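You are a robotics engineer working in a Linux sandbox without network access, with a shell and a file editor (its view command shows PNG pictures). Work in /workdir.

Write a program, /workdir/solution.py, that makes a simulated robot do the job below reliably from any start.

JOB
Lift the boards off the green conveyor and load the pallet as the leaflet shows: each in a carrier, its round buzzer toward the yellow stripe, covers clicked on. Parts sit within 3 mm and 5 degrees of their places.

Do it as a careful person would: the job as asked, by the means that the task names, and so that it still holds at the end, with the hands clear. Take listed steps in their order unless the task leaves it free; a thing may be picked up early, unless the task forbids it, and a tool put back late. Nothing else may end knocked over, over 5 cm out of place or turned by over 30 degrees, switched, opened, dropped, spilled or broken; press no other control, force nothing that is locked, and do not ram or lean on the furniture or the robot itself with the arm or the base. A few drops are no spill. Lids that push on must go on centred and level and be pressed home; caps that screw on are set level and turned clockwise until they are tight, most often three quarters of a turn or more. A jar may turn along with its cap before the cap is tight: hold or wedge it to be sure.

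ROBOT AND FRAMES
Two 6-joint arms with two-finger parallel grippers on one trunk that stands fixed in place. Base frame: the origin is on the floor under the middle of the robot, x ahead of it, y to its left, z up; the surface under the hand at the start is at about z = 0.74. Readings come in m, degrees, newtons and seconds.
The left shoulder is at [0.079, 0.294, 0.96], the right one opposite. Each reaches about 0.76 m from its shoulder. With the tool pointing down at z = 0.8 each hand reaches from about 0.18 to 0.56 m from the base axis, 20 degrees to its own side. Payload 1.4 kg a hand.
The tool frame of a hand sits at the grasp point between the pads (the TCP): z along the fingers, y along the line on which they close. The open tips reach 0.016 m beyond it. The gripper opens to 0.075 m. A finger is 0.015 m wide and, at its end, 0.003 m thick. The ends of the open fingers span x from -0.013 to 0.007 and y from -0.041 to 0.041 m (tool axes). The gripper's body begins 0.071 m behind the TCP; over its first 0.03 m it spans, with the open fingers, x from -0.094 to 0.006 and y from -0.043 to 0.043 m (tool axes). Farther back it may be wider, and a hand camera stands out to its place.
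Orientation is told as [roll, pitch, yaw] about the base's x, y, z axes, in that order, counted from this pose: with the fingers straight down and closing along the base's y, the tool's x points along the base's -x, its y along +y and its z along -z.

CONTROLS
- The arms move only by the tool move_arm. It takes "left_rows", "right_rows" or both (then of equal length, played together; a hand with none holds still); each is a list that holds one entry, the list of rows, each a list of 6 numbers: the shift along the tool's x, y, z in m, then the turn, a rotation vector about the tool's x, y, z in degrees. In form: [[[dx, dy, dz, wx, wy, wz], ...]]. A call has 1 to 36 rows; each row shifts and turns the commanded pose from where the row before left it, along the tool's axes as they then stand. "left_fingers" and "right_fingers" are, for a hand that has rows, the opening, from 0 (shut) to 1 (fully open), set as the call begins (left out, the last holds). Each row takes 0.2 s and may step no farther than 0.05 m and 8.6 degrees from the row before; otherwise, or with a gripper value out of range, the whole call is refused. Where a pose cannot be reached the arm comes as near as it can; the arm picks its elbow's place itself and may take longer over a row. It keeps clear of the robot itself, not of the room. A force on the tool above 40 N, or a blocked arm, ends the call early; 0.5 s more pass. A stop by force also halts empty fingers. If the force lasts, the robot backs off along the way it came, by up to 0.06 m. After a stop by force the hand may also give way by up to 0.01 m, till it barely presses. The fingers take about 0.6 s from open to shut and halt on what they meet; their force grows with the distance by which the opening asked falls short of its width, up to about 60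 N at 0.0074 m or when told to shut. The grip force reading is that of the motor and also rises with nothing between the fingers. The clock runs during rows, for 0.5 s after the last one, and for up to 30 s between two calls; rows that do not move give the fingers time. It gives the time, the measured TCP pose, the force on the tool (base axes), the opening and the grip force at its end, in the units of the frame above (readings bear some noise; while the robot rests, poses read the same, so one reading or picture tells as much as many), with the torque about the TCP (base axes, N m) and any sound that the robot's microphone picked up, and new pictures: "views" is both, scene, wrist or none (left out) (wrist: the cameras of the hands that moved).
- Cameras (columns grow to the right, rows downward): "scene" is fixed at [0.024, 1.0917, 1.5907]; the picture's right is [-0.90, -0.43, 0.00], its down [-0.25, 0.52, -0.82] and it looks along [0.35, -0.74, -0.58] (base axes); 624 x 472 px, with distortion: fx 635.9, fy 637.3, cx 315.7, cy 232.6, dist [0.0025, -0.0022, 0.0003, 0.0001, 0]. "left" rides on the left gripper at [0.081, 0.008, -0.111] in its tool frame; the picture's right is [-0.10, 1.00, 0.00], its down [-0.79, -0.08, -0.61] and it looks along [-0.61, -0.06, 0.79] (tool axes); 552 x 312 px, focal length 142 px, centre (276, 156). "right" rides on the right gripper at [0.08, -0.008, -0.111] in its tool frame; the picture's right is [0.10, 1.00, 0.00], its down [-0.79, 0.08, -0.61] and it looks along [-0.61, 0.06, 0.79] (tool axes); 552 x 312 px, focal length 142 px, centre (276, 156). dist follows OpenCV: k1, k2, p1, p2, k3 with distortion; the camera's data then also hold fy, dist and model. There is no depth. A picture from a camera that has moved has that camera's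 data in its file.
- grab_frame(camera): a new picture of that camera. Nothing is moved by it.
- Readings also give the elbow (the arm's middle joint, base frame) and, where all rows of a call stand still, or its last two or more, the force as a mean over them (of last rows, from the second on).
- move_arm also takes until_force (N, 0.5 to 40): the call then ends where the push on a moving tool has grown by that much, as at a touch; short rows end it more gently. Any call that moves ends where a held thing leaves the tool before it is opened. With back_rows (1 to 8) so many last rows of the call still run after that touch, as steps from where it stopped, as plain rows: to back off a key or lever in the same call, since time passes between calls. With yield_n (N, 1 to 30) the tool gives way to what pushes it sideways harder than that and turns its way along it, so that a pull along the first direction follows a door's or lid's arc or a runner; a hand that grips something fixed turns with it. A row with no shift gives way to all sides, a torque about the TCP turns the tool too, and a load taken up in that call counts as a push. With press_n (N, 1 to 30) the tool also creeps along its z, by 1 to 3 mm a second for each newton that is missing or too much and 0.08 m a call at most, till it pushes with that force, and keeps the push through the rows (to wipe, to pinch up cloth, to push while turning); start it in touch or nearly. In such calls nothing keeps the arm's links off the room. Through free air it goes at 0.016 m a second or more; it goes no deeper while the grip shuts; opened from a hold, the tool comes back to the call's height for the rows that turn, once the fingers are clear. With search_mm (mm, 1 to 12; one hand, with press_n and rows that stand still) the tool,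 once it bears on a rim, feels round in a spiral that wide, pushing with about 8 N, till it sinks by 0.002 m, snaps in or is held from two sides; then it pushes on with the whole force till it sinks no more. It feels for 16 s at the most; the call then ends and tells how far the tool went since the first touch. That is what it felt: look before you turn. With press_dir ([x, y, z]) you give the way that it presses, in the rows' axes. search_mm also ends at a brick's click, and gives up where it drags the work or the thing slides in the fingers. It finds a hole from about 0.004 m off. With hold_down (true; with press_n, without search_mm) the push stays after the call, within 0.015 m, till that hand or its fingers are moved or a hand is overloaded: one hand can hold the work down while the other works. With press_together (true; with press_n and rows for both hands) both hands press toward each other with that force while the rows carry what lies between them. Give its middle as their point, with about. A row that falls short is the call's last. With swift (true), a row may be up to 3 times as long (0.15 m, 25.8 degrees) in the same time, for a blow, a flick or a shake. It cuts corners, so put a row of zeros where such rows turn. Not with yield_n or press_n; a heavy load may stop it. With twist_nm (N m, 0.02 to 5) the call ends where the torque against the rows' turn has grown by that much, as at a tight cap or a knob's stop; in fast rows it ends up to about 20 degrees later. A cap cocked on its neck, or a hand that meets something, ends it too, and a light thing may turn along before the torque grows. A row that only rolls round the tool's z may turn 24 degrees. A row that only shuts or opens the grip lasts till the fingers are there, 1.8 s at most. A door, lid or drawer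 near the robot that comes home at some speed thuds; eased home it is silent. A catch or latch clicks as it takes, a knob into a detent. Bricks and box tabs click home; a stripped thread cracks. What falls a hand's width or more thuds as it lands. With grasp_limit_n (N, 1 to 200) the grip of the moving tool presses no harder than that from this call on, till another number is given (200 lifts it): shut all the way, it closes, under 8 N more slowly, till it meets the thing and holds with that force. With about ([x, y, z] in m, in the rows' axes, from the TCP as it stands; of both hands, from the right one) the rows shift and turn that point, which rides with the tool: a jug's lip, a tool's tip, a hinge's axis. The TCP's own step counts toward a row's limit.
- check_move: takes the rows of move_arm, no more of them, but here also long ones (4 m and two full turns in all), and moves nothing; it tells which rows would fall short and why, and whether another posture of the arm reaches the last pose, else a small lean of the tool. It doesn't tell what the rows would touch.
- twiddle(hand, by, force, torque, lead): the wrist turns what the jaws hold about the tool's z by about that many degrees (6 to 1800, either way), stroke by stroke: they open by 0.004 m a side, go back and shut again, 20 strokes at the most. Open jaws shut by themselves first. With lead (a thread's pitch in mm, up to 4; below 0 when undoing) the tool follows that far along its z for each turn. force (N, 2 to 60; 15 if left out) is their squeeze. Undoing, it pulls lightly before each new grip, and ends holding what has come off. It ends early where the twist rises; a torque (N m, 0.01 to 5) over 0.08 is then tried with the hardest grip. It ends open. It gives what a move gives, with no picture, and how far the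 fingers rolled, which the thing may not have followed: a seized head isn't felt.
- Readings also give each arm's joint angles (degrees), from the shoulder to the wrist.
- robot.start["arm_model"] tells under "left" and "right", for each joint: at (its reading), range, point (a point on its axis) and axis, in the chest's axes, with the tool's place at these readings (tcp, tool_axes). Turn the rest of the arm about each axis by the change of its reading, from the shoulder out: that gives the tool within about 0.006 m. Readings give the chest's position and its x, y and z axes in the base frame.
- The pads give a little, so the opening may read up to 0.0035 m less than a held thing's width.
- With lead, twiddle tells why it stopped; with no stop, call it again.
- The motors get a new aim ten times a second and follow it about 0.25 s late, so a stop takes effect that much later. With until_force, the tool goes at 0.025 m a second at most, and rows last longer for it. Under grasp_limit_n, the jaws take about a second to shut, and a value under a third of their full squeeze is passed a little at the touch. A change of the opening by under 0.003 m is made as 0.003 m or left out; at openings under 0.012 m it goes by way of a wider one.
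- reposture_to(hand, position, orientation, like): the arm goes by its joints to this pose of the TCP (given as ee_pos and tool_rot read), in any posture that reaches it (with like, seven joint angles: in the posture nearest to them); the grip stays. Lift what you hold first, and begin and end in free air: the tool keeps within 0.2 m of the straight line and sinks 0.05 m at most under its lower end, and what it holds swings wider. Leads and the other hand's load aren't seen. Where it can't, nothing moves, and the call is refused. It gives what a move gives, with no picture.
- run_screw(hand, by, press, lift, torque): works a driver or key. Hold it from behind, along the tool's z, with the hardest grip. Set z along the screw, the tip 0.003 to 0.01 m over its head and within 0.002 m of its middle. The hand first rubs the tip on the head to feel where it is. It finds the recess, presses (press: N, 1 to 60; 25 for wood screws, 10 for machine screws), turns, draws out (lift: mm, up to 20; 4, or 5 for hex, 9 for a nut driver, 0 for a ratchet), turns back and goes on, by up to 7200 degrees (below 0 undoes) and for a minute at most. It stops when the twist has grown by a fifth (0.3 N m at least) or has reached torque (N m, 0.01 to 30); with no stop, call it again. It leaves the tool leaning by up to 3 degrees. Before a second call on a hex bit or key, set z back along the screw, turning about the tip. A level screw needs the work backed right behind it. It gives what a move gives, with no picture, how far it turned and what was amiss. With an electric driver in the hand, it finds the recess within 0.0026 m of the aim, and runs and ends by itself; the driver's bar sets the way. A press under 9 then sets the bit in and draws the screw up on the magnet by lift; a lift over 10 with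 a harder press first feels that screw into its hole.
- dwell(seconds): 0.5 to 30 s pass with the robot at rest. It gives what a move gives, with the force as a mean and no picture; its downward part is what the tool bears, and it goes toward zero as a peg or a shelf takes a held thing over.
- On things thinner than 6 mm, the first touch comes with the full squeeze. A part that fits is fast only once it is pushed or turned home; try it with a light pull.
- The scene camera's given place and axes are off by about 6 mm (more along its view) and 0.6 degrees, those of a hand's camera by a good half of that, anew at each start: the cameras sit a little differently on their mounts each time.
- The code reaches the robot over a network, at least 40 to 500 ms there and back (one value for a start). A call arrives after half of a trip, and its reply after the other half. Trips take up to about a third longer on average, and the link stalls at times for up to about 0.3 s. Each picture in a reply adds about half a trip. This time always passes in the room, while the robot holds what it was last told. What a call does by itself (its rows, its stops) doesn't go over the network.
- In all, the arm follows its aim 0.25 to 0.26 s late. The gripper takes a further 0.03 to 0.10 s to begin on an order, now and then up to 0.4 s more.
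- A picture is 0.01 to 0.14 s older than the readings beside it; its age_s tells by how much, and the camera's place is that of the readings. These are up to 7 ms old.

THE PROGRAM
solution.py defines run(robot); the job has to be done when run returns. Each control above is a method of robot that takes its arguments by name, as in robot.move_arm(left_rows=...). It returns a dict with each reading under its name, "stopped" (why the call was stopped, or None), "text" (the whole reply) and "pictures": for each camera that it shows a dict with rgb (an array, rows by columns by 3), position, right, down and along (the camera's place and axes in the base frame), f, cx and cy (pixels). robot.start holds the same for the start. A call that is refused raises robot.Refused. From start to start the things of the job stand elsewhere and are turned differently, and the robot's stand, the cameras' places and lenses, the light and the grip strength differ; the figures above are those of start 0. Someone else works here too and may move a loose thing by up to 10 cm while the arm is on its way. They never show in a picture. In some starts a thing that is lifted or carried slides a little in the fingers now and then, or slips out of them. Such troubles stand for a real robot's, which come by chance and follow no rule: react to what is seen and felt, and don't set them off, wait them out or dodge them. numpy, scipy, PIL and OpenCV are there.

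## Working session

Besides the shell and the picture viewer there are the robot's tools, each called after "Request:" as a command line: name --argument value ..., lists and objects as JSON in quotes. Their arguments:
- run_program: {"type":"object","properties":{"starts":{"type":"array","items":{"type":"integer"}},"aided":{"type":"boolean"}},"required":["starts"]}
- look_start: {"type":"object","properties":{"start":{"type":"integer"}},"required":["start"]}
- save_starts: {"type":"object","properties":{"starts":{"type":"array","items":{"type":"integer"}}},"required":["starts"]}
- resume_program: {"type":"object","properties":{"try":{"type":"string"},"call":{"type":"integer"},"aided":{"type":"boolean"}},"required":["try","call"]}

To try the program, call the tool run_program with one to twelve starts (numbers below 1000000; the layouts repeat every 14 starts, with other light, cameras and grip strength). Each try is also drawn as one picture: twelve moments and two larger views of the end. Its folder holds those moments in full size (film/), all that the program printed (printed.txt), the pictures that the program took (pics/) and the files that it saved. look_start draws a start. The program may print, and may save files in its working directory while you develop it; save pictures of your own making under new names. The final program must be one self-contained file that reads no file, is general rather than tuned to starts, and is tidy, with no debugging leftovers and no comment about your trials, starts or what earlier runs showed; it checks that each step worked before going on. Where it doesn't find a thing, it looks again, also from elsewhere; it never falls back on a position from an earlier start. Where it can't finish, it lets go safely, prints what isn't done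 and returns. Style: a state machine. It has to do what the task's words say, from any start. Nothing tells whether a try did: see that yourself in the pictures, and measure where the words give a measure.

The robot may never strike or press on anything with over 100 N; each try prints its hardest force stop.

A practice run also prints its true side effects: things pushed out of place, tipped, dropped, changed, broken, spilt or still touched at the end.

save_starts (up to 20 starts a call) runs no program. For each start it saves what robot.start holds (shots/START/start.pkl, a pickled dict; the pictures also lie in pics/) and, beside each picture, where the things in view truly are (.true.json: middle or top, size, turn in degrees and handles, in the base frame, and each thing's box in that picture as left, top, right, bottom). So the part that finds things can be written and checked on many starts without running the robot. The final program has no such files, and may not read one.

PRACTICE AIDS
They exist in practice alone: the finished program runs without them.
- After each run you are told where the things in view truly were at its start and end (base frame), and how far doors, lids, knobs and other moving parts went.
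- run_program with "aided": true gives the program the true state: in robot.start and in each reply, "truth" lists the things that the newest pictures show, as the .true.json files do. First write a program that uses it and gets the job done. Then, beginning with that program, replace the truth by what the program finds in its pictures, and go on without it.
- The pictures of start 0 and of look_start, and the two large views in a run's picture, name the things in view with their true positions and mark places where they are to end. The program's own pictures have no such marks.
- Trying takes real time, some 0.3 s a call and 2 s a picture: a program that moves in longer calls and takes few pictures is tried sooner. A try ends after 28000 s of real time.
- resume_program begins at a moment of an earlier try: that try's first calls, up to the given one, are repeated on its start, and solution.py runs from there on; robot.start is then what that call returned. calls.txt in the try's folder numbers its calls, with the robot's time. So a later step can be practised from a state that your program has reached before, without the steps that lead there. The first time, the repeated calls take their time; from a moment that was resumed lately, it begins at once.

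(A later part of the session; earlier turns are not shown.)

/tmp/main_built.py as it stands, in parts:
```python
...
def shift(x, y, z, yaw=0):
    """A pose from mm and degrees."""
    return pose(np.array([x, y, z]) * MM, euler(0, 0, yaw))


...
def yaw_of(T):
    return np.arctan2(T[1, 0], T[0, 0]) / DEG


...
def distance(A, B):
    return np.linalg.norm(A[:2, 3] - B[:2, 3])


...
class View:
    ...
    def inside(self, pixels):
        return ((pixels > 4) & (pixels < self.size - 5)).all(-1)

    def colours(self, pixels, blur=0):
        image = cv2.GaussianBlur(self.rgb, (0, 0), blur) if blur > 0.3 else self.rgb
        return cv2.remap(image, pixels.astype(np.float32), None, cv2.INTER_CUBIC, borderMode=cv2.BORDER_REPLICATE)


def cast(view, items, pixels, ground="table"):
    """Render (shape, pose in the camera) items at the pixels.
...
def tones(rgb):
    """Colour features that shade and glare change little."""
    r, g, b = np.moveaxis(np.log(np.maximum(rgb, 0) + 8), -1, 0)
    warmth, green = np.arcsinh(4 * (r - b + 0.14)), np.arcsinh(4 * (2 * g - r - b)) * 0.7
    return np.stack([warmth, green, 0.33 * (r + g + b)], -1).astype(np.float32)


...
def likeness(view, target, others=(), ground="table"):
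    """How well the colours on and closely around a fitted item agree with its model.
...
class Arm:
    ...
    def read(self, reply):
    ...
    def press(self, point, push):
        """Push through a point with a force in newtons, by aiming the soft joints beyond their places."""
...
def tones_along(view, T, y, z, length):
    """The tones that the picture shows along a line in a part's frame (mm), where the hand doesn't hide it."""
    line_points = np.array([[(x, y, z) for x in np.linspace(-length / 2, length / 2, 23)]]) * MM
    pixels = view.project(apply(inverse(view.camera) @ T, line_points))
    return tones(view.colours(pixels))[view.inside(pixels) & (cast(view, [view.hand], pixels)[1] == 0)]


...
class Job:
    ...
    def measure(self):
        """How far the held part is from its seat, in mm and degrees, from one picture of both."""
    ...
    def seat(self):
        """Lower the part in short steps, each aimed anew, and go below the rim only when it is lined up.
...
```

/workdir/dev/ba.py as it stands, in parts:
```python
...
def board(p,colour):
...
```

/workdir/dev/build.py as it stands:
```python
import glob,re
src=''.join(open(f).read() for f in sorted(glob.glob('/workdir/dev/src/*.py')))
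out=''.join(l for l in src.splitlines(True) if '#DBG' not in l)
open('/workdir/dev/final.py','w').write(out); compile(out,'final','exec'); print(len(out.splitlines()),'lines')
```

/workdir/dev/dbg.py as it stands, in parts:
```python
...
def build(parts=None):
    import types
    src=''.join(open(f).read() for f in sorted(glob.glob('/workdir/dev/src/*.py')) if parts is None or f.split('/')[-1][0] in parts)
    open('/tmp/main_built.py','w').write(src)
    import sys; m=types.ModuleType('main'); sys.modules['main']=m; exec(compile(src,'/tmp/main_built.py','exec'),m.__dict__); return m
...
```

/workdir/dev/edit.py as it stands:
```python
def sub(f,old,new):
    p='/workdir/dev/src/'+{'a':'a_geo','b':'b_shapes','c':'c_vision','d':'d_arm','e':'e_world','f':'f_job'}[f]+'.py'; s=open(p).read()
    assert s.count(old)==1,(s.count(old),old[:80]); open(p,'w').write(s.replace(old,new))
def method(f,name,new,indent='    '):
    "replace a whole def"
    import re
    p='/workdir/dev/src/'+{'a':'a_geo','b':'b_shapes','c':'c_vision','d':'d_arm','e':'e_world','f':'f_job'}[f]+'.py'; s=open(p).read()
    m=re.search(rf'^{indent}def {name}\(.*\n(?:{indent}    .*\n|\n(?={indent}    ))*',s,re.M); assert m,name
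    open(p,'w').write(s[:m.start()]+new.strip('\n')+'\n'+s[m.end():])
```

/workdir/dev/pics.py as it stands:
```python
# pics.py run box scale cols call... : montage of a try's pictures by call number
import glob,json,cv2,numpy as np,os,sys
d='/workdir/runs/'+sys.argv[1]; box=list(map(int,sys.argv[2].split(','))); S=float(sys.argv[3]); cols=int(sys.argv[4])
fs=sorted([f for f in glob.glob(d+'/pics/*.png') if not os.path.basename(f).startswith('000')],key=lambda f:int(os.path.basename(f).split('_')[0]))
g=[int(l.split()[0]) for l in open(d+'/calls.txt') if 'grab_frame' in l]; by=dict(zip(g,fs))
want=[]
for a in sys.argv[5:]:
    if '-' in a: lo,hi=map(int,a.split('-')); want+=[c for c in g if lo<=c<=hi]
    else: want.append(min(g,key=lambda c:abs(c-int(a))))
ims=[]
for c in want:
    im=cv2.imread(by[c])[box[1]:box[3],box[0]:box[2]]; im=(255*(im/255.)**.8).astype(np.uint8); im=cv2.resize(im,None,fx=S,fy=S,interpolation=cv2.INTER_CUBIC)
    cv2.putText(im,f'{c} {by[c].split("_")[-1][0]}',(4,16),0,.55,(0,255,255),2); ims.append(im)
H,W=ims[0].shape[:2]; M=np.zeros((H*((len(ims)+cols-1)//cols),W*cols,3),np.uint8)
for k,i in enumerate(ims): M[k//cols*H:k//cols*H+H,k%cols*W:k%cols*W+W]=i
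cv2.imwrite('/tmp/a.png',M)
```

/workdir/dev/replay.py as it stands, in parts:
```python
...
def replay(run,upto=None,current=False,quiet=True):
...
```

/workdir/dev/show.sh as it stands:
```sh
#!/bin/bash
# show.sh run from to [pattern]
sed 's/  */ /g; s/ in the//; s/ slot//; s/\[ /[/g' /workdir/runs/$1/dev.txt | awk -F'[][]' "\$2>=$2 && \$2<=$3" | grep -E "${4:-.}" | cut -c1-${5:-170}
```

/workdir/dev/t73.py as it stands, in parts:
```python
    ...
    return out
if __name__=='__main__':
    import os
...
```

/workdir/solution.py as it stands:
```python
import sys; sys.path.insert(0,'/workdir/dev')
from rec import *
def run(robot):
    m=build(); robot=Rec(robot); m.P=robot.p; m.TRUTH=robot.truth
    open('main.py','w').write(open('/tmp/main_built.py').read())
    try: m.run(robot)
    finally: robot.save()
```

```bash
cd /workdir; bash dev/show.sh 040_start61 186 200 | cut -c1-150; python3 dev/pics.py 040_start61 0,0,552,312 1 3 189 191 193 195 197 199;  bash dev/show.sh 040_start61 105 145 'CHECKED|miss|above|drag|down|plan'
```

```text
[186] CHECK blue board for the middle
[187] pallet 0.8 [1.46 1.28 1.5 -0.06 -0. 0.1 ]
[187] carrier 0.87 [-0.52 -0.18 -0.28]
[187] judge 0.73 0.7 [469.65 -18.02 774.96 -0.14 0.08 1.34]
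[187] CHECKED blue board for the middle [-1.3 0.36 -0.11 -0.02 0.06 0.37] 1.43 [] ([0.464, -0.017, 0.781], 1.0, 0, [0.775, 0.788])
[187] CHOOSE blue board for the middle
[187] FIND green board for the left
[189] judge 0.48 0.51 [511.22 263.41 797.17 -0.05 0.04 -0.7 ]
[189] judge 0.46 0.41 [510.23 266.15 798.07 0.01 -0.05 -178.99]
[189] FIND green board for the left
[191] FIND green board for the left
[193] judge 0.67 0.5 [511.97 261.59 797.21 0.14 0.01 0.25]
[193] judge 0.49 0.34 [511.07 261.65 797.53 -0. 0.1 -179.58]
[193] FIND green board for the left
[195] judge 0.55 0.33 [599.37 415.31 739.65 -0. 0. 0.54]
[195] judge 0.47 0.23 [600.95 411.87 739.69 0.02 0. 179.35]
[195] judge 0.15 0.31 [617.6 292.97 739.91 0.01 0. -59.7 ]
[195] judge 0.17 0.28 [614.74 287.87 739.84 0.02 -0.02 118.22]
[195] judge 0.5 0.23 [598.36 339.84 739.7 -0.01 0. 0.93]
[195] judge 0.46 0.19 [600.76 340.47 739.77 0.02 -0.01 178.44]
[195] FIND green board for the left
[197] judge 0.49 0.52 [511.62 261. 797.76 -0.02 0.09 -0.72]
[197] judge 0.42 0.42 [510.78 262.8 798.21 -0.01 -0.1 -179.64]
[197] colour {'green board': 0.5172008765284042, 'blue board': 0.26572285477940955}
[197] APPROACH green board for the left
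[197] plan left -6 70 [511.62 261. 797.76 -0.02 0.09 -0.72] ([0.512, 0.26, 0.805], 0.0, 0, [0.798, 0.811])
[199] judge 0.72 0.6 [513.37 262.48 795.82 0.12 0.05 0.21]
[199] judge 0.71 0.6 [513.36 262.48 795.83 0.12 0.04 0.21]
[199] judge 0.59 0.41 [512.9 262.8 796.98 -0.25 0.11 -179.69]
[199] colour {'green board': 0.5980940890138057, 'blue board': 0.2112400122853387}
[199] colour {'green board': 0.5987004317008686, 'blue board': 0.2112938730174192}
[199] bar 23 23
[199] CLEAR green board for the left
[105] miss [-2.69 0.28 5.59 0.04 0.19 -0.08] [1.1 -0.3 0.3] ([0.465, -0.12, 0.787], 1.0, 1, [0.779, 0.794])
[107] miss [-0.88 -0.58 4.96 0.09 -0.09 -0.05] [-2.4 3.8 1. ] ([0.466, -0.121, 0.786], 1.0, 1, [0.779, 0.793])
[109] miss [1.36 -3.42 3.23 -0.59 -0.57 -0.02] [-1. 0.4 3. ] ([0.468, -0.124, 0.784], 1.0, 0, [0.778, 0.791])
[113] CHECKED green board for the right [2.45 -1.32 2.26 -0.13 -1.62 -0.42] 1.4 [] ([0.471, -0.122, 0.783], 1.0, 2, [0.775, 0.791])
[115] plan right -6 77 [475.99 -123.17 777.79 -0.18 -1.55 0.89] ([0.471, -0.122, 0.783], 1.0, 2, [0.775, 0.791])
[119] above [-1.23 -1.5 17.06 -1.18 0.56 0.22]
[120] down [1.4 0.4 0.71 0.01 -0.03 -0.06]
[122] dragged [-3.02 0.74] [2. -0.3 6.8]
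[124] miss [3.28 0.76 0.88 -0.91 -1.71 -0.21] [0. -1.8 1.5] ([0.47, -0.12, 0.783], 1.0, 2, [0.775, 0.791])
[128] CHECKED green board for the right [0.73 -0.11 1.97 0.48 -3.8 -0.12] 1.25 [] ([0.47, -0.12, 0.783], 1.0, 2, [0.775, 0.791])
[128] plan right -6 78 [471.38 -119.38 777.14 0.51 -3.82 0.58] ([0.47, -0.12, 0.783], 1.0, 2, [0.775, 0.791])
[132] above [-0.09 0.53 14.6 -0.63 -3.66 0.34]
[133] down [2.22 1.65 3.43 0.18 -0.57 0.34]
[134] down [1.92 0.8 2.55 0.36 -0.38 0.06]
[135] down [-2.44 -0.79 -3.2 -0.18 0.59 -0.24]
[137] dragged [-1.23 -2.15] [2.6 2.1 7.2]
[139] miss [2.69 0.1 1.21 0.86 -1.66 0.17] [-1.1 -0.3 1.6] ([0.469, -0.121, 0.783], 1.0, 2, [0.775, 0.791])
[143] CHECKED green board for the right [2.54 -0.26 0.31 -0.76 -1.33 0.06] 1.46 [] ([0.469, -0.122, 0.783], 1.0, 2, [0.775, 0.791])
[143] plan right -6 78 [472.73 -120.71 775.72 -0.85 -1.34 1.09] ([0.469, -0.122, 0.783], 1.0, 2, [0.775, 0.791])
```

View /tmp/a.png

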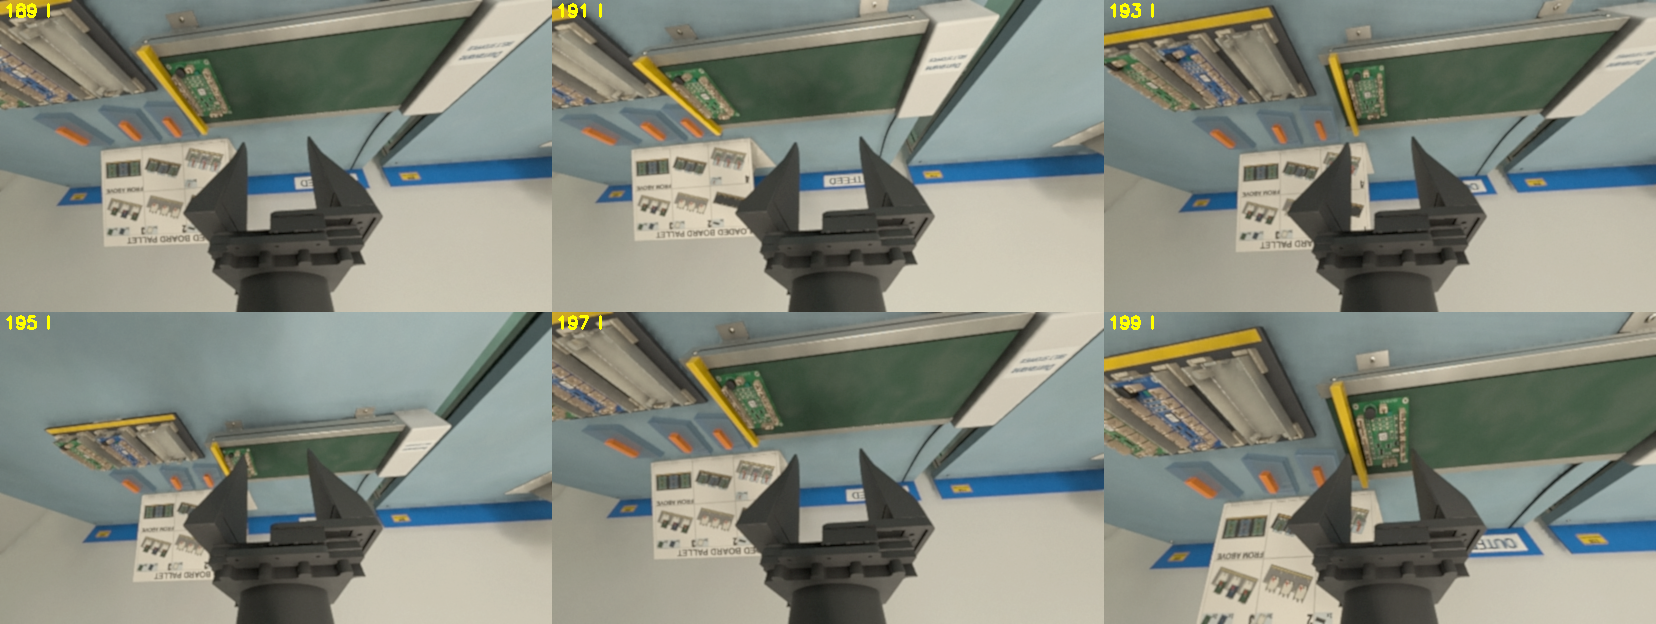

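```bash
cd /workdir; python3 - <<'EOF'
import sys; sys.path.insert(0,'dev')
from edit import sub
sub('c','''def search(view''','''def unhidden(view, pixels, ground):
    """Which pixels show neither the hand nor, on the belt, its stop bar."""
    bar = (ground == "belt") & (tones(view.colours(pixels, 1.2))[..., 0] > YELLOW)
    return (cast(view, [view.hand], pixels)[1] == 0) & ~bar


def search(view''')
sub('c',"valid = (view.inside(pixels) & (cast(view, [view.hand], pixels)[1] == 0)).astype(np.float32)","valid = (view.inside(pixels) & unhidden(view, pixels, ground)).astype(np.float32)")
sub('c',"    free = cast(view, [view.hand], pixels)[1] == 0\n","    free = unhidden(view, pixels, ground)\n")
sub('c',"VEILED = 10000\n","VEILED = 10000\nYELLOW = 1.5\n")
sub('e',"[:, 0] > 1.5","[:, 0] > YELLOW")
EOF
cat > dev/t80.py <<'EOF'
from replay import *
import sys,glob
from multiprocessing import Pool
def work(run):
    try: m,job,fits=replay(run,upto=260)
    except Exception as e: return [run+' ERR '+repr(e)]
    n=build(); out=[]; seen=set()
    for f in fits:
        if f['ground']!='belt' or f['q']<.4 or f['call'] in seen: continue
        T=f['camera']@f['T']
        if abs(m.yaw_of(T))>60 or T[1,3]>0.3: continue
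        v=f['view']; v.camera=f['camera']; seen.add(f['call'])
        a=m.likeness(v,(f['shape'],f['T']),[v.hand],'belt'); r=[]
        for Y in (1.5,1.2,1.0):
            n.YELLOW=Y; r.append(n.likeness(v,(f['shape'],f['T']),[v.hand],'belt'))
        c=m.shift(520,380,798); s=[]
        for mm,Y in ((m,0),(n,1.5),(n,1.2)):
            n.YELLOW=Y
            s.append(max([sc for S,sc in mm.search(v,f['shape'],c,.22,np.arange(-50,51,10),'belt',4) if m.distance(S,T)<.02],default=0))
        out.append(f"{run} {f['call']} y{T[1,3]*1000:.0f} q{f['q']:.2f} {a:.2f} -> {np.round(r,2)} search {np.round(s,2)}")
    return out[:3]
if __name__=='__main__':
    for o in Pool(6).imap(work,sys.argv[1:]): print('\n'.join(o))
EOF
cd dev; nproc; time python3 t80.py 040_start61 040_start71 039_start57 037_start33 037_start47 040_start62 040_start66 040_start69 2>&1 | tail -40
```

```text
2
The green board for the right slot doesn't sit right; taking it again.
The green board for the right slot doesn't sit right; taking it again.
The green board for the right slot doesn't sit right; taking it again.
The carrier for the middle slot has slipped.
Looking for the carrier for the middle slot.
The green board for the right slot doesn't sit right; taking it again.
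The cover for the middle slot has slipped.
Looking for the cover for the middle slot.
Setting the carrier for the left slot down, to take it anew.
The carrier for the left slot has slipped.
Looking for the carrier for the left slot.
The carrier for the right slot has slipped.
Looking for the carrier for the right slot.
The green board for the left slot doesn't sit right; taking it again.
The carrier for the left slot has slipped.
Looking for the carrier for the left slot.
040_start61 92 y264 q0.52 0.52 -> [0.76 0.53 0.  ] search [0.36 0.58 0.28]
040_start61 94 y262 q0.57 0.59 -> [0.72 0.   0.  ] search [0.28 0.43 0.  ]
040_start61 189 y263 q0.48 0.51 -> [0.77 0.54 0.  ] search [0.36 0.6  0.3 ]
040_start71 139 y263 q0.55 0.57 -> [0.78 0.58 0.53] search [0.32 0.52 0.24]
040_start71 141 y260 q0.58 0.62 -> [0.78 0.59 0.54] search [0.31 0.49 0.22]
040_start71 178 y264 q0.56 0.32 -> [0.24 0.1  0.  ] search [0.22 0.   0.  ]
039_start57 124 y262 q0.55 0.54 -> [0.75 0.55 0.  ] search [0.31 0.48 0.22]
039_start57 126 y260 q0.60 0.58 -> [0.7  0.54 0.  ] search [0.28 0.36 0.  ]
039_start57 166 y262 q0.55 0.53 -> [0.75 0.55 0.  ] search [0.31 0.48 0.21]
037_start33 161 y-246 q0.47 0.00 -> [0. 0. 0.] search [0 0 0]
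037_start33 187 y263 q0.58 0.56 -> [0.77 0.55 0.49] search [0.36 0.56 0.25]
037_start33 189 y262 q0.58 0.62 -> [0.76 0.56 0.  ] search [0.27 0.43 0.  ]
037_start47 120 y263 q0.59 0.55 -> [0.78 0.57 0.  ] search [0.35 0.56 0.26]
037_start47 122 y262 q0.53 0.59 -> [0.73 0.   0.  ] search [0.24 0.36 0.  ]
037_start47 180 y263 q0.62 0.55 -> [0.78 0.57 0.  ] search [0.35 0.55 0.27]
040_start62 120 y290 q0.56 0.75 -> [0.75 0.54 0.  ] search [0.57 0.57 0.29]
040_start62 122 y286 q0.55 0.76 -> [0.76 0.55 0.  ] search [0.54 0.54 0.26]
040_start62 167 y289 q0.56 0.76 -> [0.76 0.55 0.  ] search [0.53 0.53 0.26]
040_start66 90 y276 q0.57 0.75 -> [0.74 0.52 0.  ] search [0.52 0.5  0.23]
040_start66 92 y274 q0.57 0.73 -> [0.71 0.53 0.  ] search [0.39 0.4  0.21]
040_start66 137 y276 q0.61 0.75 -> [0.75 0.52 0.  ] search [0.54 0.52 0.25]
040_start69 122 y278 q0.57 0.76 -> [0.76 0.56 0.53] search [0.54 0.54 0.26]
040_start69 124 y275 q0.64 0.77 -> [0.77 0.56 0.54] search [0.47 0.47 0.2 ]
040_start69 168 y278 q0.58 0.77 -> [0.77 0.57 0.53] search [0.55 0.55 0.26]
real	2m31.424s
user	4m47.283s
sys	0m1.100s
```

```bash
cd /workdir/dev; sed -i 's/for Y in (1.5,1.2,1.0)/for Y in (1.5,1.8,2.1)/; s/((m,0),(n,1.5),(n,1.2))/((m,0),(n,1.5),(n,1.8),(n,2.1))/; s/Pool(6)/Pool(2)/; s/upto=260/upto=145/' t80.py; time python3 t80.py 040_start61 040_start71 039_start57 037_start47 040_start62 040_start66 040_start65 039_start51 2>&1 | grep search; grep -h " bar " ../runs/0[34]*/dev.txt | awk '{print $3,$4}' | sort | uniq -c | sort -k3n | head -30
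```

```text
040_start61 92 y264 q0.52 0.52 -> [0.76 0.77 0.76] search [0.36 0.58 0.59 0.58]
040_start61 94 y262 q0.57 0.59 -> [0.72 0.73 0.72] search [0.28 0.43 0.42 0.41]
040_start71 139 y263 q0.55 0.57 -> [0.78 0.79 0.77] search [0.32 0.52 0.53 0.51]
040_start71 141 y260 q0.58 0.62 -> [0.78 0.78 0.78] search [0.31 0.49 0.49 0.48]
039_start57 124 y262 q0.55 0.54 -> [0.75 0.78 0.77] search [0.31 0.48 0.53 0.51]
039_start57 126 y260 q0.60 0.58 -> [0.7  0.77 0.76] search [0.28 0.36 0.46 0.45]
037_start47 120 y263 q0.59 0.55 -> [0.78 0.79 0.78] search [0.35 0.56 0.56 0.54]
037_start47 122 y262 q0.53 0.59 -> [0.73 0.75 0.74] search [0.24 0.36 0.4  0.39]
040_start62 120 y290 q0.56 0.75 -> [0.75 0.75 0.75] search [0.57 0.57 0.57 0.57]
040_start62 122 y286 q0.55 0.76 -> [0.76 0.76 0.76] search [0.54 0.54 0.54 0.54]
040_start66 90 y276 q0.57 0.75 -> [0.74 0.75 0.75] search [0.52 0.5  0.52 0.52]
040_start66 92 y274 q0.57 0.73 -> [0.71 0.75 0.74] search [0.39 0.4  0.44 0.43]
040_start66 137 y276 q0.61 0.75 -> [0.75 0.76 0.75] search [0.54 0.52 0.54 0.54]
040_start65 97 y279 q0.63 0.78 -> [0.78 0.78 0.78] search [0.51 0.5  0.52 0.51]
040_start65 99 y276 q0.71 0.78 -> [0.75 0.78 0.78] search [0.47 0.44 0.5  0.49]
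040_start65 141 y280 q0.60 0.78 -> [0.77 0.78 0.78] search [0.5  0.49 0.51 0.5 ]
039_start51 115 y280 q0.57 0.76 -> [0.76 0.76 0.76] search [0.48 0.49 0.49 0.49]
039_start51 117 y277 q0.65 0.78 -> [0.78 0.78 0.78] search [0.43 0.45 0.45 0.45]
      1 18 0
      2 19 0
      2 20 0
      2 21 0
    143 23 0
      8 23 23
real	1m30.228s
user	2m38.633s
sys	0m0.442s
```

```bash
cd /workdir; python3 - <<'EOF'
import sys; sys.path.insert(0,'dev')
from edit import sub
sub('c',"YELLOW = 1.5","YELLOW = 1.9")
sub('e',"    P('      bar', len(yellow), yellow.sum()) #DBG","    P('      bar', len(yellow), yellow.sum(), np.percentile(tones_along(view, T, -43, 0, 88)[:, 0], [10, 50, 90]) if len(yellow) else 0) #DBG")
EOF
cat > /tmp/drag.py <<'EOF'
import re,glob,numpy as np
for d in sorted(glob.glob('runs/03[0179]*')+glob.glob('runs/04*')):
    try: L=open(d+'/dev.txt').read().split('\n')
    except: continue
    way=None; z0=None
    for l in L:
        l=re.sub(r'\s+',' ',l).replace('[ ','[')
        m=re.search(r'plan (\w+)',l)
        if m: side=m[1]
        m=re.search(r'dragged \[(.*?)\]',l)
        if m: way=np.array(m[1].split(),float); way/=np.linalg.norm(way); miss=None
        m=re.search(r' miss \[(.*?)\]',l)
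        if m and way is not None and miss is None: miss=np.array(m[1].split(),float)
        m=re.search(r'CHECKED.*board.*\(\[[^,]*,[^,]*, ([\d.]+)\]',l)
        if m:
            if way is not None and miss is not None and z0!='0.781': print(d[5:],side,z0,'->',m[1],way.round(1),miss.round(1),round(miss[:2]@way,1))
            way=None; z0=m[1]
EOF
python3 /tmp/drag.py; cd dev; cat > t81.py <<'EOF'
from replay import *
for run,upto in (('040_start61',200),):
    m,job,fits=replay(run,upto=upto); f=[f for f in fits if f['call']==199 and f['q']>.7][0]; v=f['view']
    print(m.tones_along(v,f['camera']@f['T'],-43,0,88)[:,0].round(1))
EOF
python3 t81.py | tail -2
```

```text
030_start32 right 0.783 -> 0.781 [1.  0.2] [ 0.8 -0.6  0.4 -0.7  2.2 -0.3] 0.8
030_start45 left 0.783 -> 0.781 [0.9 0.3] [ 1.7  0.2 -0.1 -0.6  1.1 -0.3] 1.7
030_start47 left 0.783 -> 0.781 [0.9 0.4] [ 4.4  0.1  0.1 -0.4  1.2  0.1] 4.1
030_start49 right 0.783 -> 0.781 [-1.   0.1] [-0.9 -1.  -0.  -0.4 -0.7 -0.1] 0.9
030_start49 left 0.783 -> 0.781 [ 1. -0.] [ 1.4 -0.8 -0.  -1.4  1.2 -0.5] 1.4
030_start49 left 0.783 -> 0.781 [ 1.  -0.2] [ 1.6 -0.2 -0.2 -1.1  1.3 -0.4] 1.6
031_start22 left 0.783 -> 0.781 [1.  0.2] [ 1.  -0.5 -0.1 -0.6  1.1  0.1] 0.9
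031_start45 left 0.784 -> 0.781 [-0.5  0.9] [-1.   0.1  0.2 -2.6  0.1 -0.8] 0.6
037_start108 right 0.783 -> 0.783 [0. 1.] [ 0.5 -0.7  0.2 -3.   0.3 -1.9] -0.7
037_start47 right 0.783 -> 0.781 [ 1.  -0.1] [ 0.4 -0.9  1.5  0.8  1.6  0.1] 0.5
039_start210 left 0.783 -> 0.781 [1.  0.1] [ 1.6  0.  -0.  -0.9  1.  -0.2] 1.5
039_start54 right 0.786 -> 0.781 [1. 0.] [ 3.6  0.8  2.4 -0.4  4.8 -1.4] 3.6
039_start54 left 0.783 -> 0.781 [-0.9  0.4] [-1.   0.5 -0.  -0.9 -1.2 -0.4] 1.1
039_start56 right 0.783 -> 0.781 [-0.9 -0.5] [-1.3 -1.  -0.3 -0.1 -0.1  0. ] 1.7
039_start57 left 0.783 -> 0.781 [-1.   0.1] [-0.8  0.4 -0.2 -0.3 -1.1 -0.4] 0.9
040_start52 right 0.783 -> 0.783 [-0.9 -0.5] [ 0.9 -0.9  1.3  0.5 -1.2 -0.4] -0.3
040_start52 right 0.783 -> 0.781 [-1.  -0.1] [-1.2 -0.9  0.1 -0.3 -0.8 -0.3] 1.2
040_start61 right 0.783 -> 0.783 [-1.   0.2] [ 3.3  0.8  0.9 -0.9 -1.7 -0.2] -3.0
040_start61 right 0.783 -> 0.783 [-0.5 -0.9] [ 2.7  0.1  1.2  0.9 -1.7  0.2] -1.4
040_start63 right 0.783 -> 0.781 [-1. -0.] [-0.5 -0.4 -0.8 -0.2 -1.2  0.5] 0.5
040_start63 left 0.783 -> 0.781 [0.9 0.4] [ 1.6  0.4  0.5 -0.8  0.8 -1.1] 1.6
040_start67 left 0.783 -> 0.781 [-0.6  0.8] [-1.5  0.5 -0.  -0.6 -0.6 -0.6] 1.3
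040_start68 left 0.783 -> 0.781 [1.  0.3] [ 1.7  0.5 -0.2 -0.8  1.  -0.5] 1.8
040_start70 left 0.783 -> 0.781 [0.9 0.5] [ 1.6  0.4 -0.1 -1.6  1.1 -0.5] 1.6
040_start71 right 0.783 -> 0.781 [1.  0.3] [ 1.6  0.6 -0.5 -0.4  1.4 -0.4] 1.7
The green board for the right slot doesn't sit right; taking it again.
[2.7 2.7 2.7 2.7 2.7 2.7 2.8 2.8 2.8 2.8 2.7 2.8 2.8 2.9 2.9 2.8 2.8 2.8 2.7 2.7 2.7 2.7 2.6]
```

```bash
cd /workdir; python3 - <<'EOF'
import sys; sys.path.insert(0,'dev')
from edit import sub
sub('f',"""        push = seat[:3, :3] @ np.r_[3.5 * way / np.linalg.norm(way), -2]
        arm.press(seat[:3, 3], push)
        P('  dragged', way, arm.force) #DBG
        arm.press(seat[:3, 3], np.zeros(3))
        miss = self.measure()
""","""        for force in (3.5, 5.5):
            arm.press(seat[:3, 3], seat[:3, :3] @ np.r_[force * way / np.linalg.norm(way), -2])
            P('  dragged', way, arm.force) #DBG
            arm.press(seat[:3, 3], np.zeros(3))
            miss = self.measure()
            if miss is None or miss[:2] @ way > 0:
                break
""")
EOF
bash dev/show.sh 040_start68 214 252 ' miss| to |plan' | cut -c1-140; echo; bash dev/show.sh 040_start61 237 268 ' miss| to |plan' | cut -c1-140
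```

```text
[216] miss [1.65 2.12 52.72 0.07 -0.49 -0.65] [2. -1.6 0.1] ([0.455, 0.085, 0.843], -10.0, 0, [0.824, 0.861])
[217] to 19.2 [-2.35 1.64 -3.3 0.32 0.49 -0.16] [0.39 1.09 0.65 -0.93 0.78 0.82]
[218] miss [-3.35 2.33 17.12 0.45 0.39 0.11] [0.2 0.6 1.5] ([0.45, 0.085, 0.807], -9.0, 1, [0.788, 0.826])
[219] to 11.2 [-3.1 0.57 -3. 0.15 0.62 0.29] [0.29 0.94 0.63 -1.22 -0.85 0.33]
[220] miss [-4.54 1.22 8.41 0.26 0.68 0.12] [-1. 0.7 1.4] ([0.448, 0.084, 0.798], -9.0, 1, [0.779, 0.817])
[221] to 8.7 [-1.02 -0.78 -1.06 -0.17 0.31 -0.08] [0.16 0.91 0.55 -1.23 -0.54 -0.39]
[222] miss [-2.42 -0.85 7.78 -0.15 0.04 -0.05] [-0.8 0.9 1.9] ([0.45, 0.082, 0.798], -9.0, 1, [0.779, 0.816])
[223] to 8.7 [-0.27 0.7 -0.71 0.11 0.05 -0.05] [-0.04 0.93 -0.69 0.34 0.16 -0.41]
[224] miss [-2.43 -0.64 7.76 -0.06 0.13 -0.23] [-1.3 0.1 0.9] ([0.45, 0.082, 0.798], -9.0, 1, [0.779, 0.816])
[225] to 3.8 [4.38 -0.34 3.43 -0.15 -0.71 0.18] [-0.1 1.08 0.44 -1.01 0.66 -0.03]
[226] miss [1.74 -1.54 7.47 -0.06 -0.71 -0.07] [-1.2 1.6 2.1] ([0.454, 0.081, 0.797], -9.0, 0, [0.779, 0.816])
[227] to 8.7 [0.52 -0.27 -0.02 0.08 0.11 -0. ] [-0.22 -1.97 -0.27 -0. -0.7 0.07]
[228] miss [-1.47 0.15 7.44 0.22 -0.01 -0.09] [-0.2 0.2 -2. ] ([0.451, 0.083, 0.797], -9.0, 0, [0.779, 0.816])
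[229] to 3.4 [1.74 -1.99 2.91 -0.24 -0.32 -0.16] [-0.31 1.14 1.07 -1.34 -0.57 0.43]
[230] miss [0.95 -2.14 7.19 -0.24 -0.43 -0.23] [0.5 -0.5 3.2] ([0.453, 0.08, 0.797], -10.0, 0, [0.779, 0.816])
[231] to 3.2 [2.7 -1.32 4.16 -0.24 -0.39 -0.13] [-0.19 1.21 1.26 -1.52 0.12 0.64]
[232] miss [0.95 -2.03 7.18 -0.24 -0.42 -0.26] [-0.5 0.1 5. ] ([0.453, 0.08, 0.797], -10.0, 0, [0.779, 0.815])
[233] to 3.2 [2.6 -1.56 3.86 -0.15 -0.48 -0.07] [-0.29 1.2 1.18 -1.39 0.76 0.54]
[234] miss [0.88 -2.02 7.22 -0.27 -0.38 -0.29] [-0.7 -0.9 5.6] ([0.453, 0.081, 0.797], -9.0, 0, [0.779, 0.815])
[235] to 16.2 [1.03 -0.71 1.56 -0.29 -0.46 -0.1 ] [-0.2 -1.6 -0.79 0.68 0.94 0.59]
[236] miss [-1.72 -0.95 16.65 -0.2 -0.19 -0.19] [0.3 0. -2. ] ([0.451, 0.082, 0.806], -9.0, 0, [0.788, 0.825])
[237] to 11.2 [-0.63 -0.66 0.34 -0.08 0.16 -0.1 ] [-0.25 1.02 -0.52 -1.37 1.03 0.55]
[238] miss [-1.21 -1.02 12.74 -0.09 -0.05 -0.12] [-2.5 1.3 -0.6] ([0.451, 0.082, 0.803], -9.0, 0, [0.784, 0.821])
[239] to 11.2 [1.9 -1.22 1.67 -0.2 -0.28 -0.01] [-0.24 1.03 0.02 -1.25 1.03 0.47]
[240] miss [0.33 -1.51 12.93 -0.21 -0.41 -0.03] [-1. 0.5 1. ] ([0.452, 0.081, 0.803], -9.0, 0, [0.785, 0.821])
[241] to 11.4 [0.17 0.24 0.26 0.06 0.05 0.07] [-0.22 0.98 -0.25 0.21 0.91 0.09]
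[242] miss [-1.14 -0.37 11.8 0.11 -0.16 0.02] [-0.5 -0.3 0.8] ([0.451, 0.083, 0.802], -9.0, 0, [0.784, 0.82])
[243] to 7.8 [2.44 -1.63 1.65 -0.2 -0.5 0.04] [-0.32 1.04 0.66 -0.98 -0.66 -0.33]
[244] miss [1.4 -0.86 9.23 -0.1 -0.48 -0.09] [0. -0.5 0.8] ([0.453, 0.082, 0.799], -9.0, 0, [0.781, 0.818])
[245] to 8.7 [-0.25 -0.61 -1.25 -0.17 0.09 -0.14] [-0.26 0.26 0.57 0.55 -0.39 0.24]
[246] miss [-1.65 -0.41 7.4 -0.11 0.02 -0.15] [2. -0.3 0.9] ([0.451, 0.082, 0.797], -9.0, 0, [0.779, 0.816])
[247] to 3.4 [0.77 0.92 -1.22 0.09 0.02 0.3 ] [-0.18 0.75 0.84 -1.03 0.52 0.4 ]
[248] miss [-1.12 0.63 2.14 -0. 0.01 0.07] [-0.4 0.6 1. ] ([0.451, 0.083, 0.792], -9.0, 0, [0.774, 0.81])
[249] to -2.5 [0.91 -1.04 3.69 -0.01 -0.24 0.02] [-0.18 1.39 1.01 -1.54 0.39 0.29]
[250] miss [0.29 0.29 1.52 -0.09 -0.45 0.2 ] [-1.1 -0.4 3.6] ([0.452, 0.083, 0.791], -9.0, 0, [0.773, 0.809])

[239] miss [-3.4 4.46 46.37 0.9 0.59 0.07] [2.8 -2.2 -0.9] ([0.462, -0.014, 0.836], 1.0, 1, [0.816, 0.855])
[240] to 19.2 [-0.26 0.66 -1.19 0.25 0.25 0.24] [0.25 0.82 1.26 -1.4 -0.58 0.26]
[241] miss [-1.51 0.93 19.15 0.02 0.62 0.2 ] [-0.1 0.3 0.5] ([0.464, -0.017, 0.809], 1.0, 1, [0.79, 0.827])
[242] to 11.2 [-0.19 0.33 -0.33 -0.29 0.11 0. ] [0.38 1.13 0.71 -0.85 1.03 -0.47]
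[243] miss [-3. 0.54 10.49 -0.23 0.02 0.15] [-0.1 0.4 1. ] ([0.464, -0.017, 0.8], 1.0, 0, [0.782, 0.818])
[244] to 9.0 [-0.9 0.66 -1.4 0.08 0.19 -0.03] [0.14 1.01 -0.76 -0.05 0.97 -0.48]
[245] miss [-2.45 0.31 6.79 0.11 0.05 -0.02] [-1. 1.5 1.1] ([0.464, -0.017, 0.796], 1.0, 0, [0.778, 0.814])
[246] to 2.8 [2.2 0.53 3.33 -0.08 -0.25 0.1 ] [-0.1 1.28 -0.11 -1.22 0.27 -0.35]
[247] miss [-0.56 -0.9 7.01 -0.22 -1.81 -0.14] [-1.4 0. 2. ] ([0.465, -0.019, 0.795], 0.0, 0, [0.777, 0.814])
[248] to 16.2 [-0.13 2.32 -1.35 0.07 -0.03 -0.03] [-0.24 1.27 -1.46 1.09 -0.66 0.06]
[249] miss [0.18 1.85 14.55 0.14 0.19 -0.07] [-2.1 2.1 -0.5] ([0.466, -0.016, 0.803], 1.0, 2, [0.783, 0.823])
[250] to 11.2 [-1.03 -0.05 -0.29 0.12 0.25 0.01] [0.11 1.06 0.25 -1.33 0.25 0.26]
[251] miss [0. 1.72 9.66 0.23 2.03 0.23] [-0.7 0.3 1. ] ([0.466, -0.016, 0.799], 1.0, 2, [0.779, 0.819])
[252] to 8.7 [0.62 -0.15 -0.66 0.15 0.19 -0.15] [0.41 -2.13 1.26 -1.47 1.06 -0.29]
[253] miss [-0.77 0.66 6.84 0.18 -0.83 -0.01] [2. -1.7 -0.5] ([0.466, -0.017, 0.796], 1.0, 0, [0.777, 0.814])
[254] to 2.8 [0.74 1.65 2.21 0.03 -0.05 0.15] [-0.14 1.38 -0.99 0.47 -0.7 -0.2 ]
[255] miss [-0.05 -0.61 7.37 -0.1 -1.7 -0.03] [-1.7 1.9 0.6] ([0.466, -0.018, 0.795], 0.0, 1, [0.776, 0.814])
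[256] to 16.2 [-0.74 0.89 -0.97 0.33 0.13 -0.08] [-0.35 -1.64 -0.9 0.5 -0.77 0.44]
[257] miss [-3.99 1.03 12.64 0.59 1.54 -0.27] [-0.7 -0.2 -1. ] ([0.463, -0.017, 0.801], 0.0, 3, [0.78, 0.822])
[258] to 11.1 [-1.01 -0.17 -0.95 -0.11 0.02 -0.17] [0.33 -1.85 0.56 -0.91 1.13 0.47]
[259] miss [-1.99 2. 11.11 -0.3 -1.06 0.16] [2.8 -2.9 -1.8] ([0.464, -0.016, 0.799], 1.0, 1, [0.779, 0.818])
[260] to 9.6 [-0.2 0.47 -0.18 -0.03 -0.11 0.2 ] [0.16 1.2 -1.29 0.87 -0.84 0.25]
[261] miss [-2.19 0.61 11.01 0. -0.67 0.34] [-2.2 2.9 -0.1] ([0.464, -0.017, 0.798], 1.0, 2, [0.778, 0.818])
[262] to 7.0 [2.56 0.51 3.33 0.2 -0.28 0.38] [-0.23 1.09 -0.32 0. -1.21 -0.52]
[263] miss [-1.83 -0.96 8.93 0.12 0.78 0.02] [-2.2 1.7 0.7] ([0.465, -0.019, 0.797], 1.0, 2, [0.777, 0.818])
[264] to 4.9 [1.32 -1.2 0.62 -0.3 -0.3 0.03] [0.15 -1.85 0.66 -0.63 1.04 -0.42]
[265] miss [-1.81 0.09 3.05 -0.31 1.09 0.3 ] [2.6 -2.2 0. ] ([0.465, -0.018, 0.792], 1.0, 2, [0.772, 0.812])
[266] to -2.5 [2.18 -0.79 4.61 0.01 -0.35 0.02] [0.36 -1.04 1.36 -1.63 0.81 -0.26]
[267] miss [-0.22 -0.41 2.08 -0.01 -0.18 -0.03] [0.4 -0.9 1.6] ([0.466, -0.018, 0.791], 1.0, 0, [0.773, 0.809])
```

```bash
cd /workdir; python3 dev/build.py; cp dev/final.py solution.py; python3 /tmp/unused.py; sed -n 1,150p solution.py; grep -n "#" solution.py | grep -v "# ---" | cut -c1-150 | sed -n 1,80p
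```

```text
1481 lines
never read: ['_', '__init__', '__str__', 'approach', 'calibrate', 'check', 'choose', 'click', 'drag', 'find', 'finish', 'grasp', 'hand_on', 'inspect', 'recover', 'release', 'seek', 'set_down']
undefined: []
125 0
"""Load the board pallet: three carriers, then green, blue and green boards, then three covers.

Every part is found in the hand cameras' pictures by fitting a small solid model to it. A held
part and its place are measured in the same picture, so the arms' own errors drop out.

A part's frame has its origin under its middle, z up, and x along its length, pointing away from
the pallet's yellow stripe. Models are written in mm, all else in m.
"""
import re
from contextlib import suppress
from dataclasses import dataclass
from enum import Enum, auto

import cv2
import numpy as np
from scipy import sparse
from scipy.sparse.linalg import splu
from scipy.spatial import ConvexHull
from scipy.spatial.transform import Rotation

MM = 0.001
DEG = np.pi / 180
TABLE_Z = 0.74
BELT_Z = 0.798


# ---------------------------------------------------------------- poses

DOWN = np.diag([-1.0, 1.0, -1.0])


def pose(position=(0, 0, 0), axes=np.eye(3)):
    T = np.eye(4)
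    T[:3, :3], T[:3, 3] = axes, position
    return T


def euler(roll, pitch, yaw):
    return Rotation.from_euler("xyz", [roll, pitch, yaw], degrees=True).as_matrix()


def shift(x, y, z, yaw=0):
    """A pose from mm and degrees."""
    return pose(np.array([x, y, z]) * MM, euler(0, 0, yaw))


def inverse(T):
    return pose(-T[:3, :3].T @ T[:3, 3], T[:3, :3].T)


def apply(T, points):
    return np.asarray(points) @ T[:3, :3].T + T[:3, 3]


def moved(T, step):
    """T after a shift and a rotation vector in its own axes."""
    return T @ pose(step[:3], Rotation.from_rotvec(step[3:]).as_matrix())


def step_to(A, B):
    """The step that `moved` needs to get from A to B."""
    D = inverse(A) @ B
    return np.r_[D[:3, 3], Rotation.from_matrix(D[:3, :3]).as_rotvec()]


def offset(A, B):
    """Where B lies as seen from A, in mm and degrees."""
    return step_to(A, B) / units(1, 1, 1, 1, 1, 1)


def units(*mm_and_degrees):
    return np.array(mm_and_degrees) * [MM, MM, MM, DEG, DEG, DEG]


def yaw_of(T):
    return np.arctan2(T[1, 0], T[0, 0]) / DEG


def levelled(T, z):
    return pose((T[0, 3], T[1, 3], z), euler(0, 0, yaw_of(T)))


def distance(A, B):
    return np.linalg.norm(A[:2, 3] - B[:2, 3])


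def tool_at(x, y, z, tilt, yaw=0):
    """A tool pose whose fingers point down and, by `tilt` degrees, away from the robot."""
    return pose((x, y, z), euler(0, -tilt, yaw) @ DOWN)


# ---------------------------------------------------------------- models

# Colours of top faces, of flanks that face the part's middle, and of flanks that face outward.
PAINT = {
    "table": [(102, 116, 118)] * 3,
    "belt": [(41, 52, 38)] * 3,
    "finger": [(42, 40, 38)] * 3,
    "plate": [(62, 60, 57), (40, 40, 38), (40, 40, 38)],
    "yellow": [(200, 160, 40)] * 3,
    "guide": [(172, 161, 138), (105, 95, 78), (105, 95, 78)],
    "metal": [(144, 137, 121), (100, 95, 82), (83, 87, 82)],
    "orange": [(190, 100, 40), (125, 64, 26), (125, 64, 26)],
    "clear": [(72, 88, 106)] * 3,
    "green": [(56, 88, 56)] * 3,
    "blue": [(58, 84, 118)] * 3,
    "plug": [(120, 105, 85), (88, 78, 62), (88, 78, 62)],
    "black": [(40, 38, 34), (20, 20, 20), (20, 20, 20)],
    "white": [(165, 160, 145)] * 3,
}


class Shape:
    """Convex solids, and those of their edges that a picture shows."""

    def __init__(self):
        self.solids = []
        self.edges = np.zeros((0, 2, 3))

    @property
    def corners(self):
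        return np.concatenate([solid[1] for solid in self.solids])

    def line(self, points):
        points = np.array(points, float) * MM
        self.edges = np.r_[self.edges, np.stack([points[:-1], points[1:]], 1)]

    def solid(self, corners, paint):
        corners = np.array(corners, float) * MM
        planes = ConvexHull(corners).equations
        planes = planes[np.unique(planes.round(5), axis=0, return_index=True)[1]]
        outward = planes[:, :2] @ corners.mean(0)[:2] > 0.02
        kinds = np.where(np.abs(planes[:, 2]) > 0.5, 0, 1 + outward)
        self.solids.append((planes, corners, np.array(PAINT[paint], np.float32)[kinds], paint == "clear"))

    def prism(self, low, high, paint, edges="all"):
        self.solid(low + high, paint)
        if edges:
            self.line(high + high[:1])
        if edges == "all":
            self.line(low + low[:1])
            for pair in zip(low, high):
                self.line(pair)

    def box(self, x, y, z, paint, edges="all"):
        corners = (x[0], y[0]), (x[1], y[0]), (x[1], y[1]), (x[0], y[1])
        self.prism(*[[(*c, h) for c in corners] for h in z], paint, edges)

    def rod(self, x, y, z, radius, paint, sides=10):
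        angles = np.arange(sides) * 2 * np.pi / sides
94:# Colours of top faces, of flanks that face the part's middle, and of flanks that face outward.
521:        # What the motors' readings lack of the true joint angles, and how unsure that is. The wrist's
522:        # errors turn the tool, but leave it in its place when it points down in front of the shoulder.
528:        # Friction holds each joint until its aim lies `slack` to either side of `bias`.
538:    # Kinematics
581:    # Moving
659:    # Seeing
713:    top: float          # its height
714:    tips: tuple         # x and z of the fingertips on it
715:    width: float        # the fingers' opening when they hold it
716:    openings: tuple     # their opening to take it, and to let it go
717:    squeeze: float      # N
718:    carry: float        # the height of its foot over the table on its way
719:    seat: float         # the height of its foot in its slot
720:    rim: float          # how far over its seat it meets what it fits into
721:    entry: float        # the x at which it is seen when it goes in there most easily
722:    play: float         # how far off that it may be
723:    low: float          # how near over its seat it has to come before it is pressed or let go
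745:        self.turns = (0, 180) if kind is BOARD else (0,)    # the ways round that it can be told apart
746:        self.pose = None        # where it lies loose, in the base frame
747:        self.level = True       # whether it lies flat on the table or the belt
748:        self.home = None        # where it last lay flat
749:        self.place = None       # where it is on the pallet, once it is loaded
750:        self.neighbours = []    # where others like it lay when it was found
751:        self.surveys = 0        # how often the table was searched for it
752:        self.hunts = 0          # how often in a row it was sought near its last place
753:        self.tries = 0          # how often it was looked for or reached for
754:        self.misses = 0         # how often it failed to sit right
844:            # Hop about the three best fits, to other leans and depths.
905:# Where each kind is looked for: the arm, its tool's pose, and the middle of what it sees.
914:# Where a lost part is looked for from: how far back from its last place, how far aside, and how high.
930:        self.grip = None        # the planned pose of the tool on the part
931:        self.held = None        # the part's pose in the tool
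932:        self.clarity = 0        # how clearly the last picture showed it there
933:        self.goal = None        # its seat, as last seen
934:        self.stopover = None    # where it is to be set down instead
941:    # What is where
996:    # Getting about
1067:    # Seeing
1149:        # A wide search would take one face of the carrier's thin walls for the other.
1175:    # States
```

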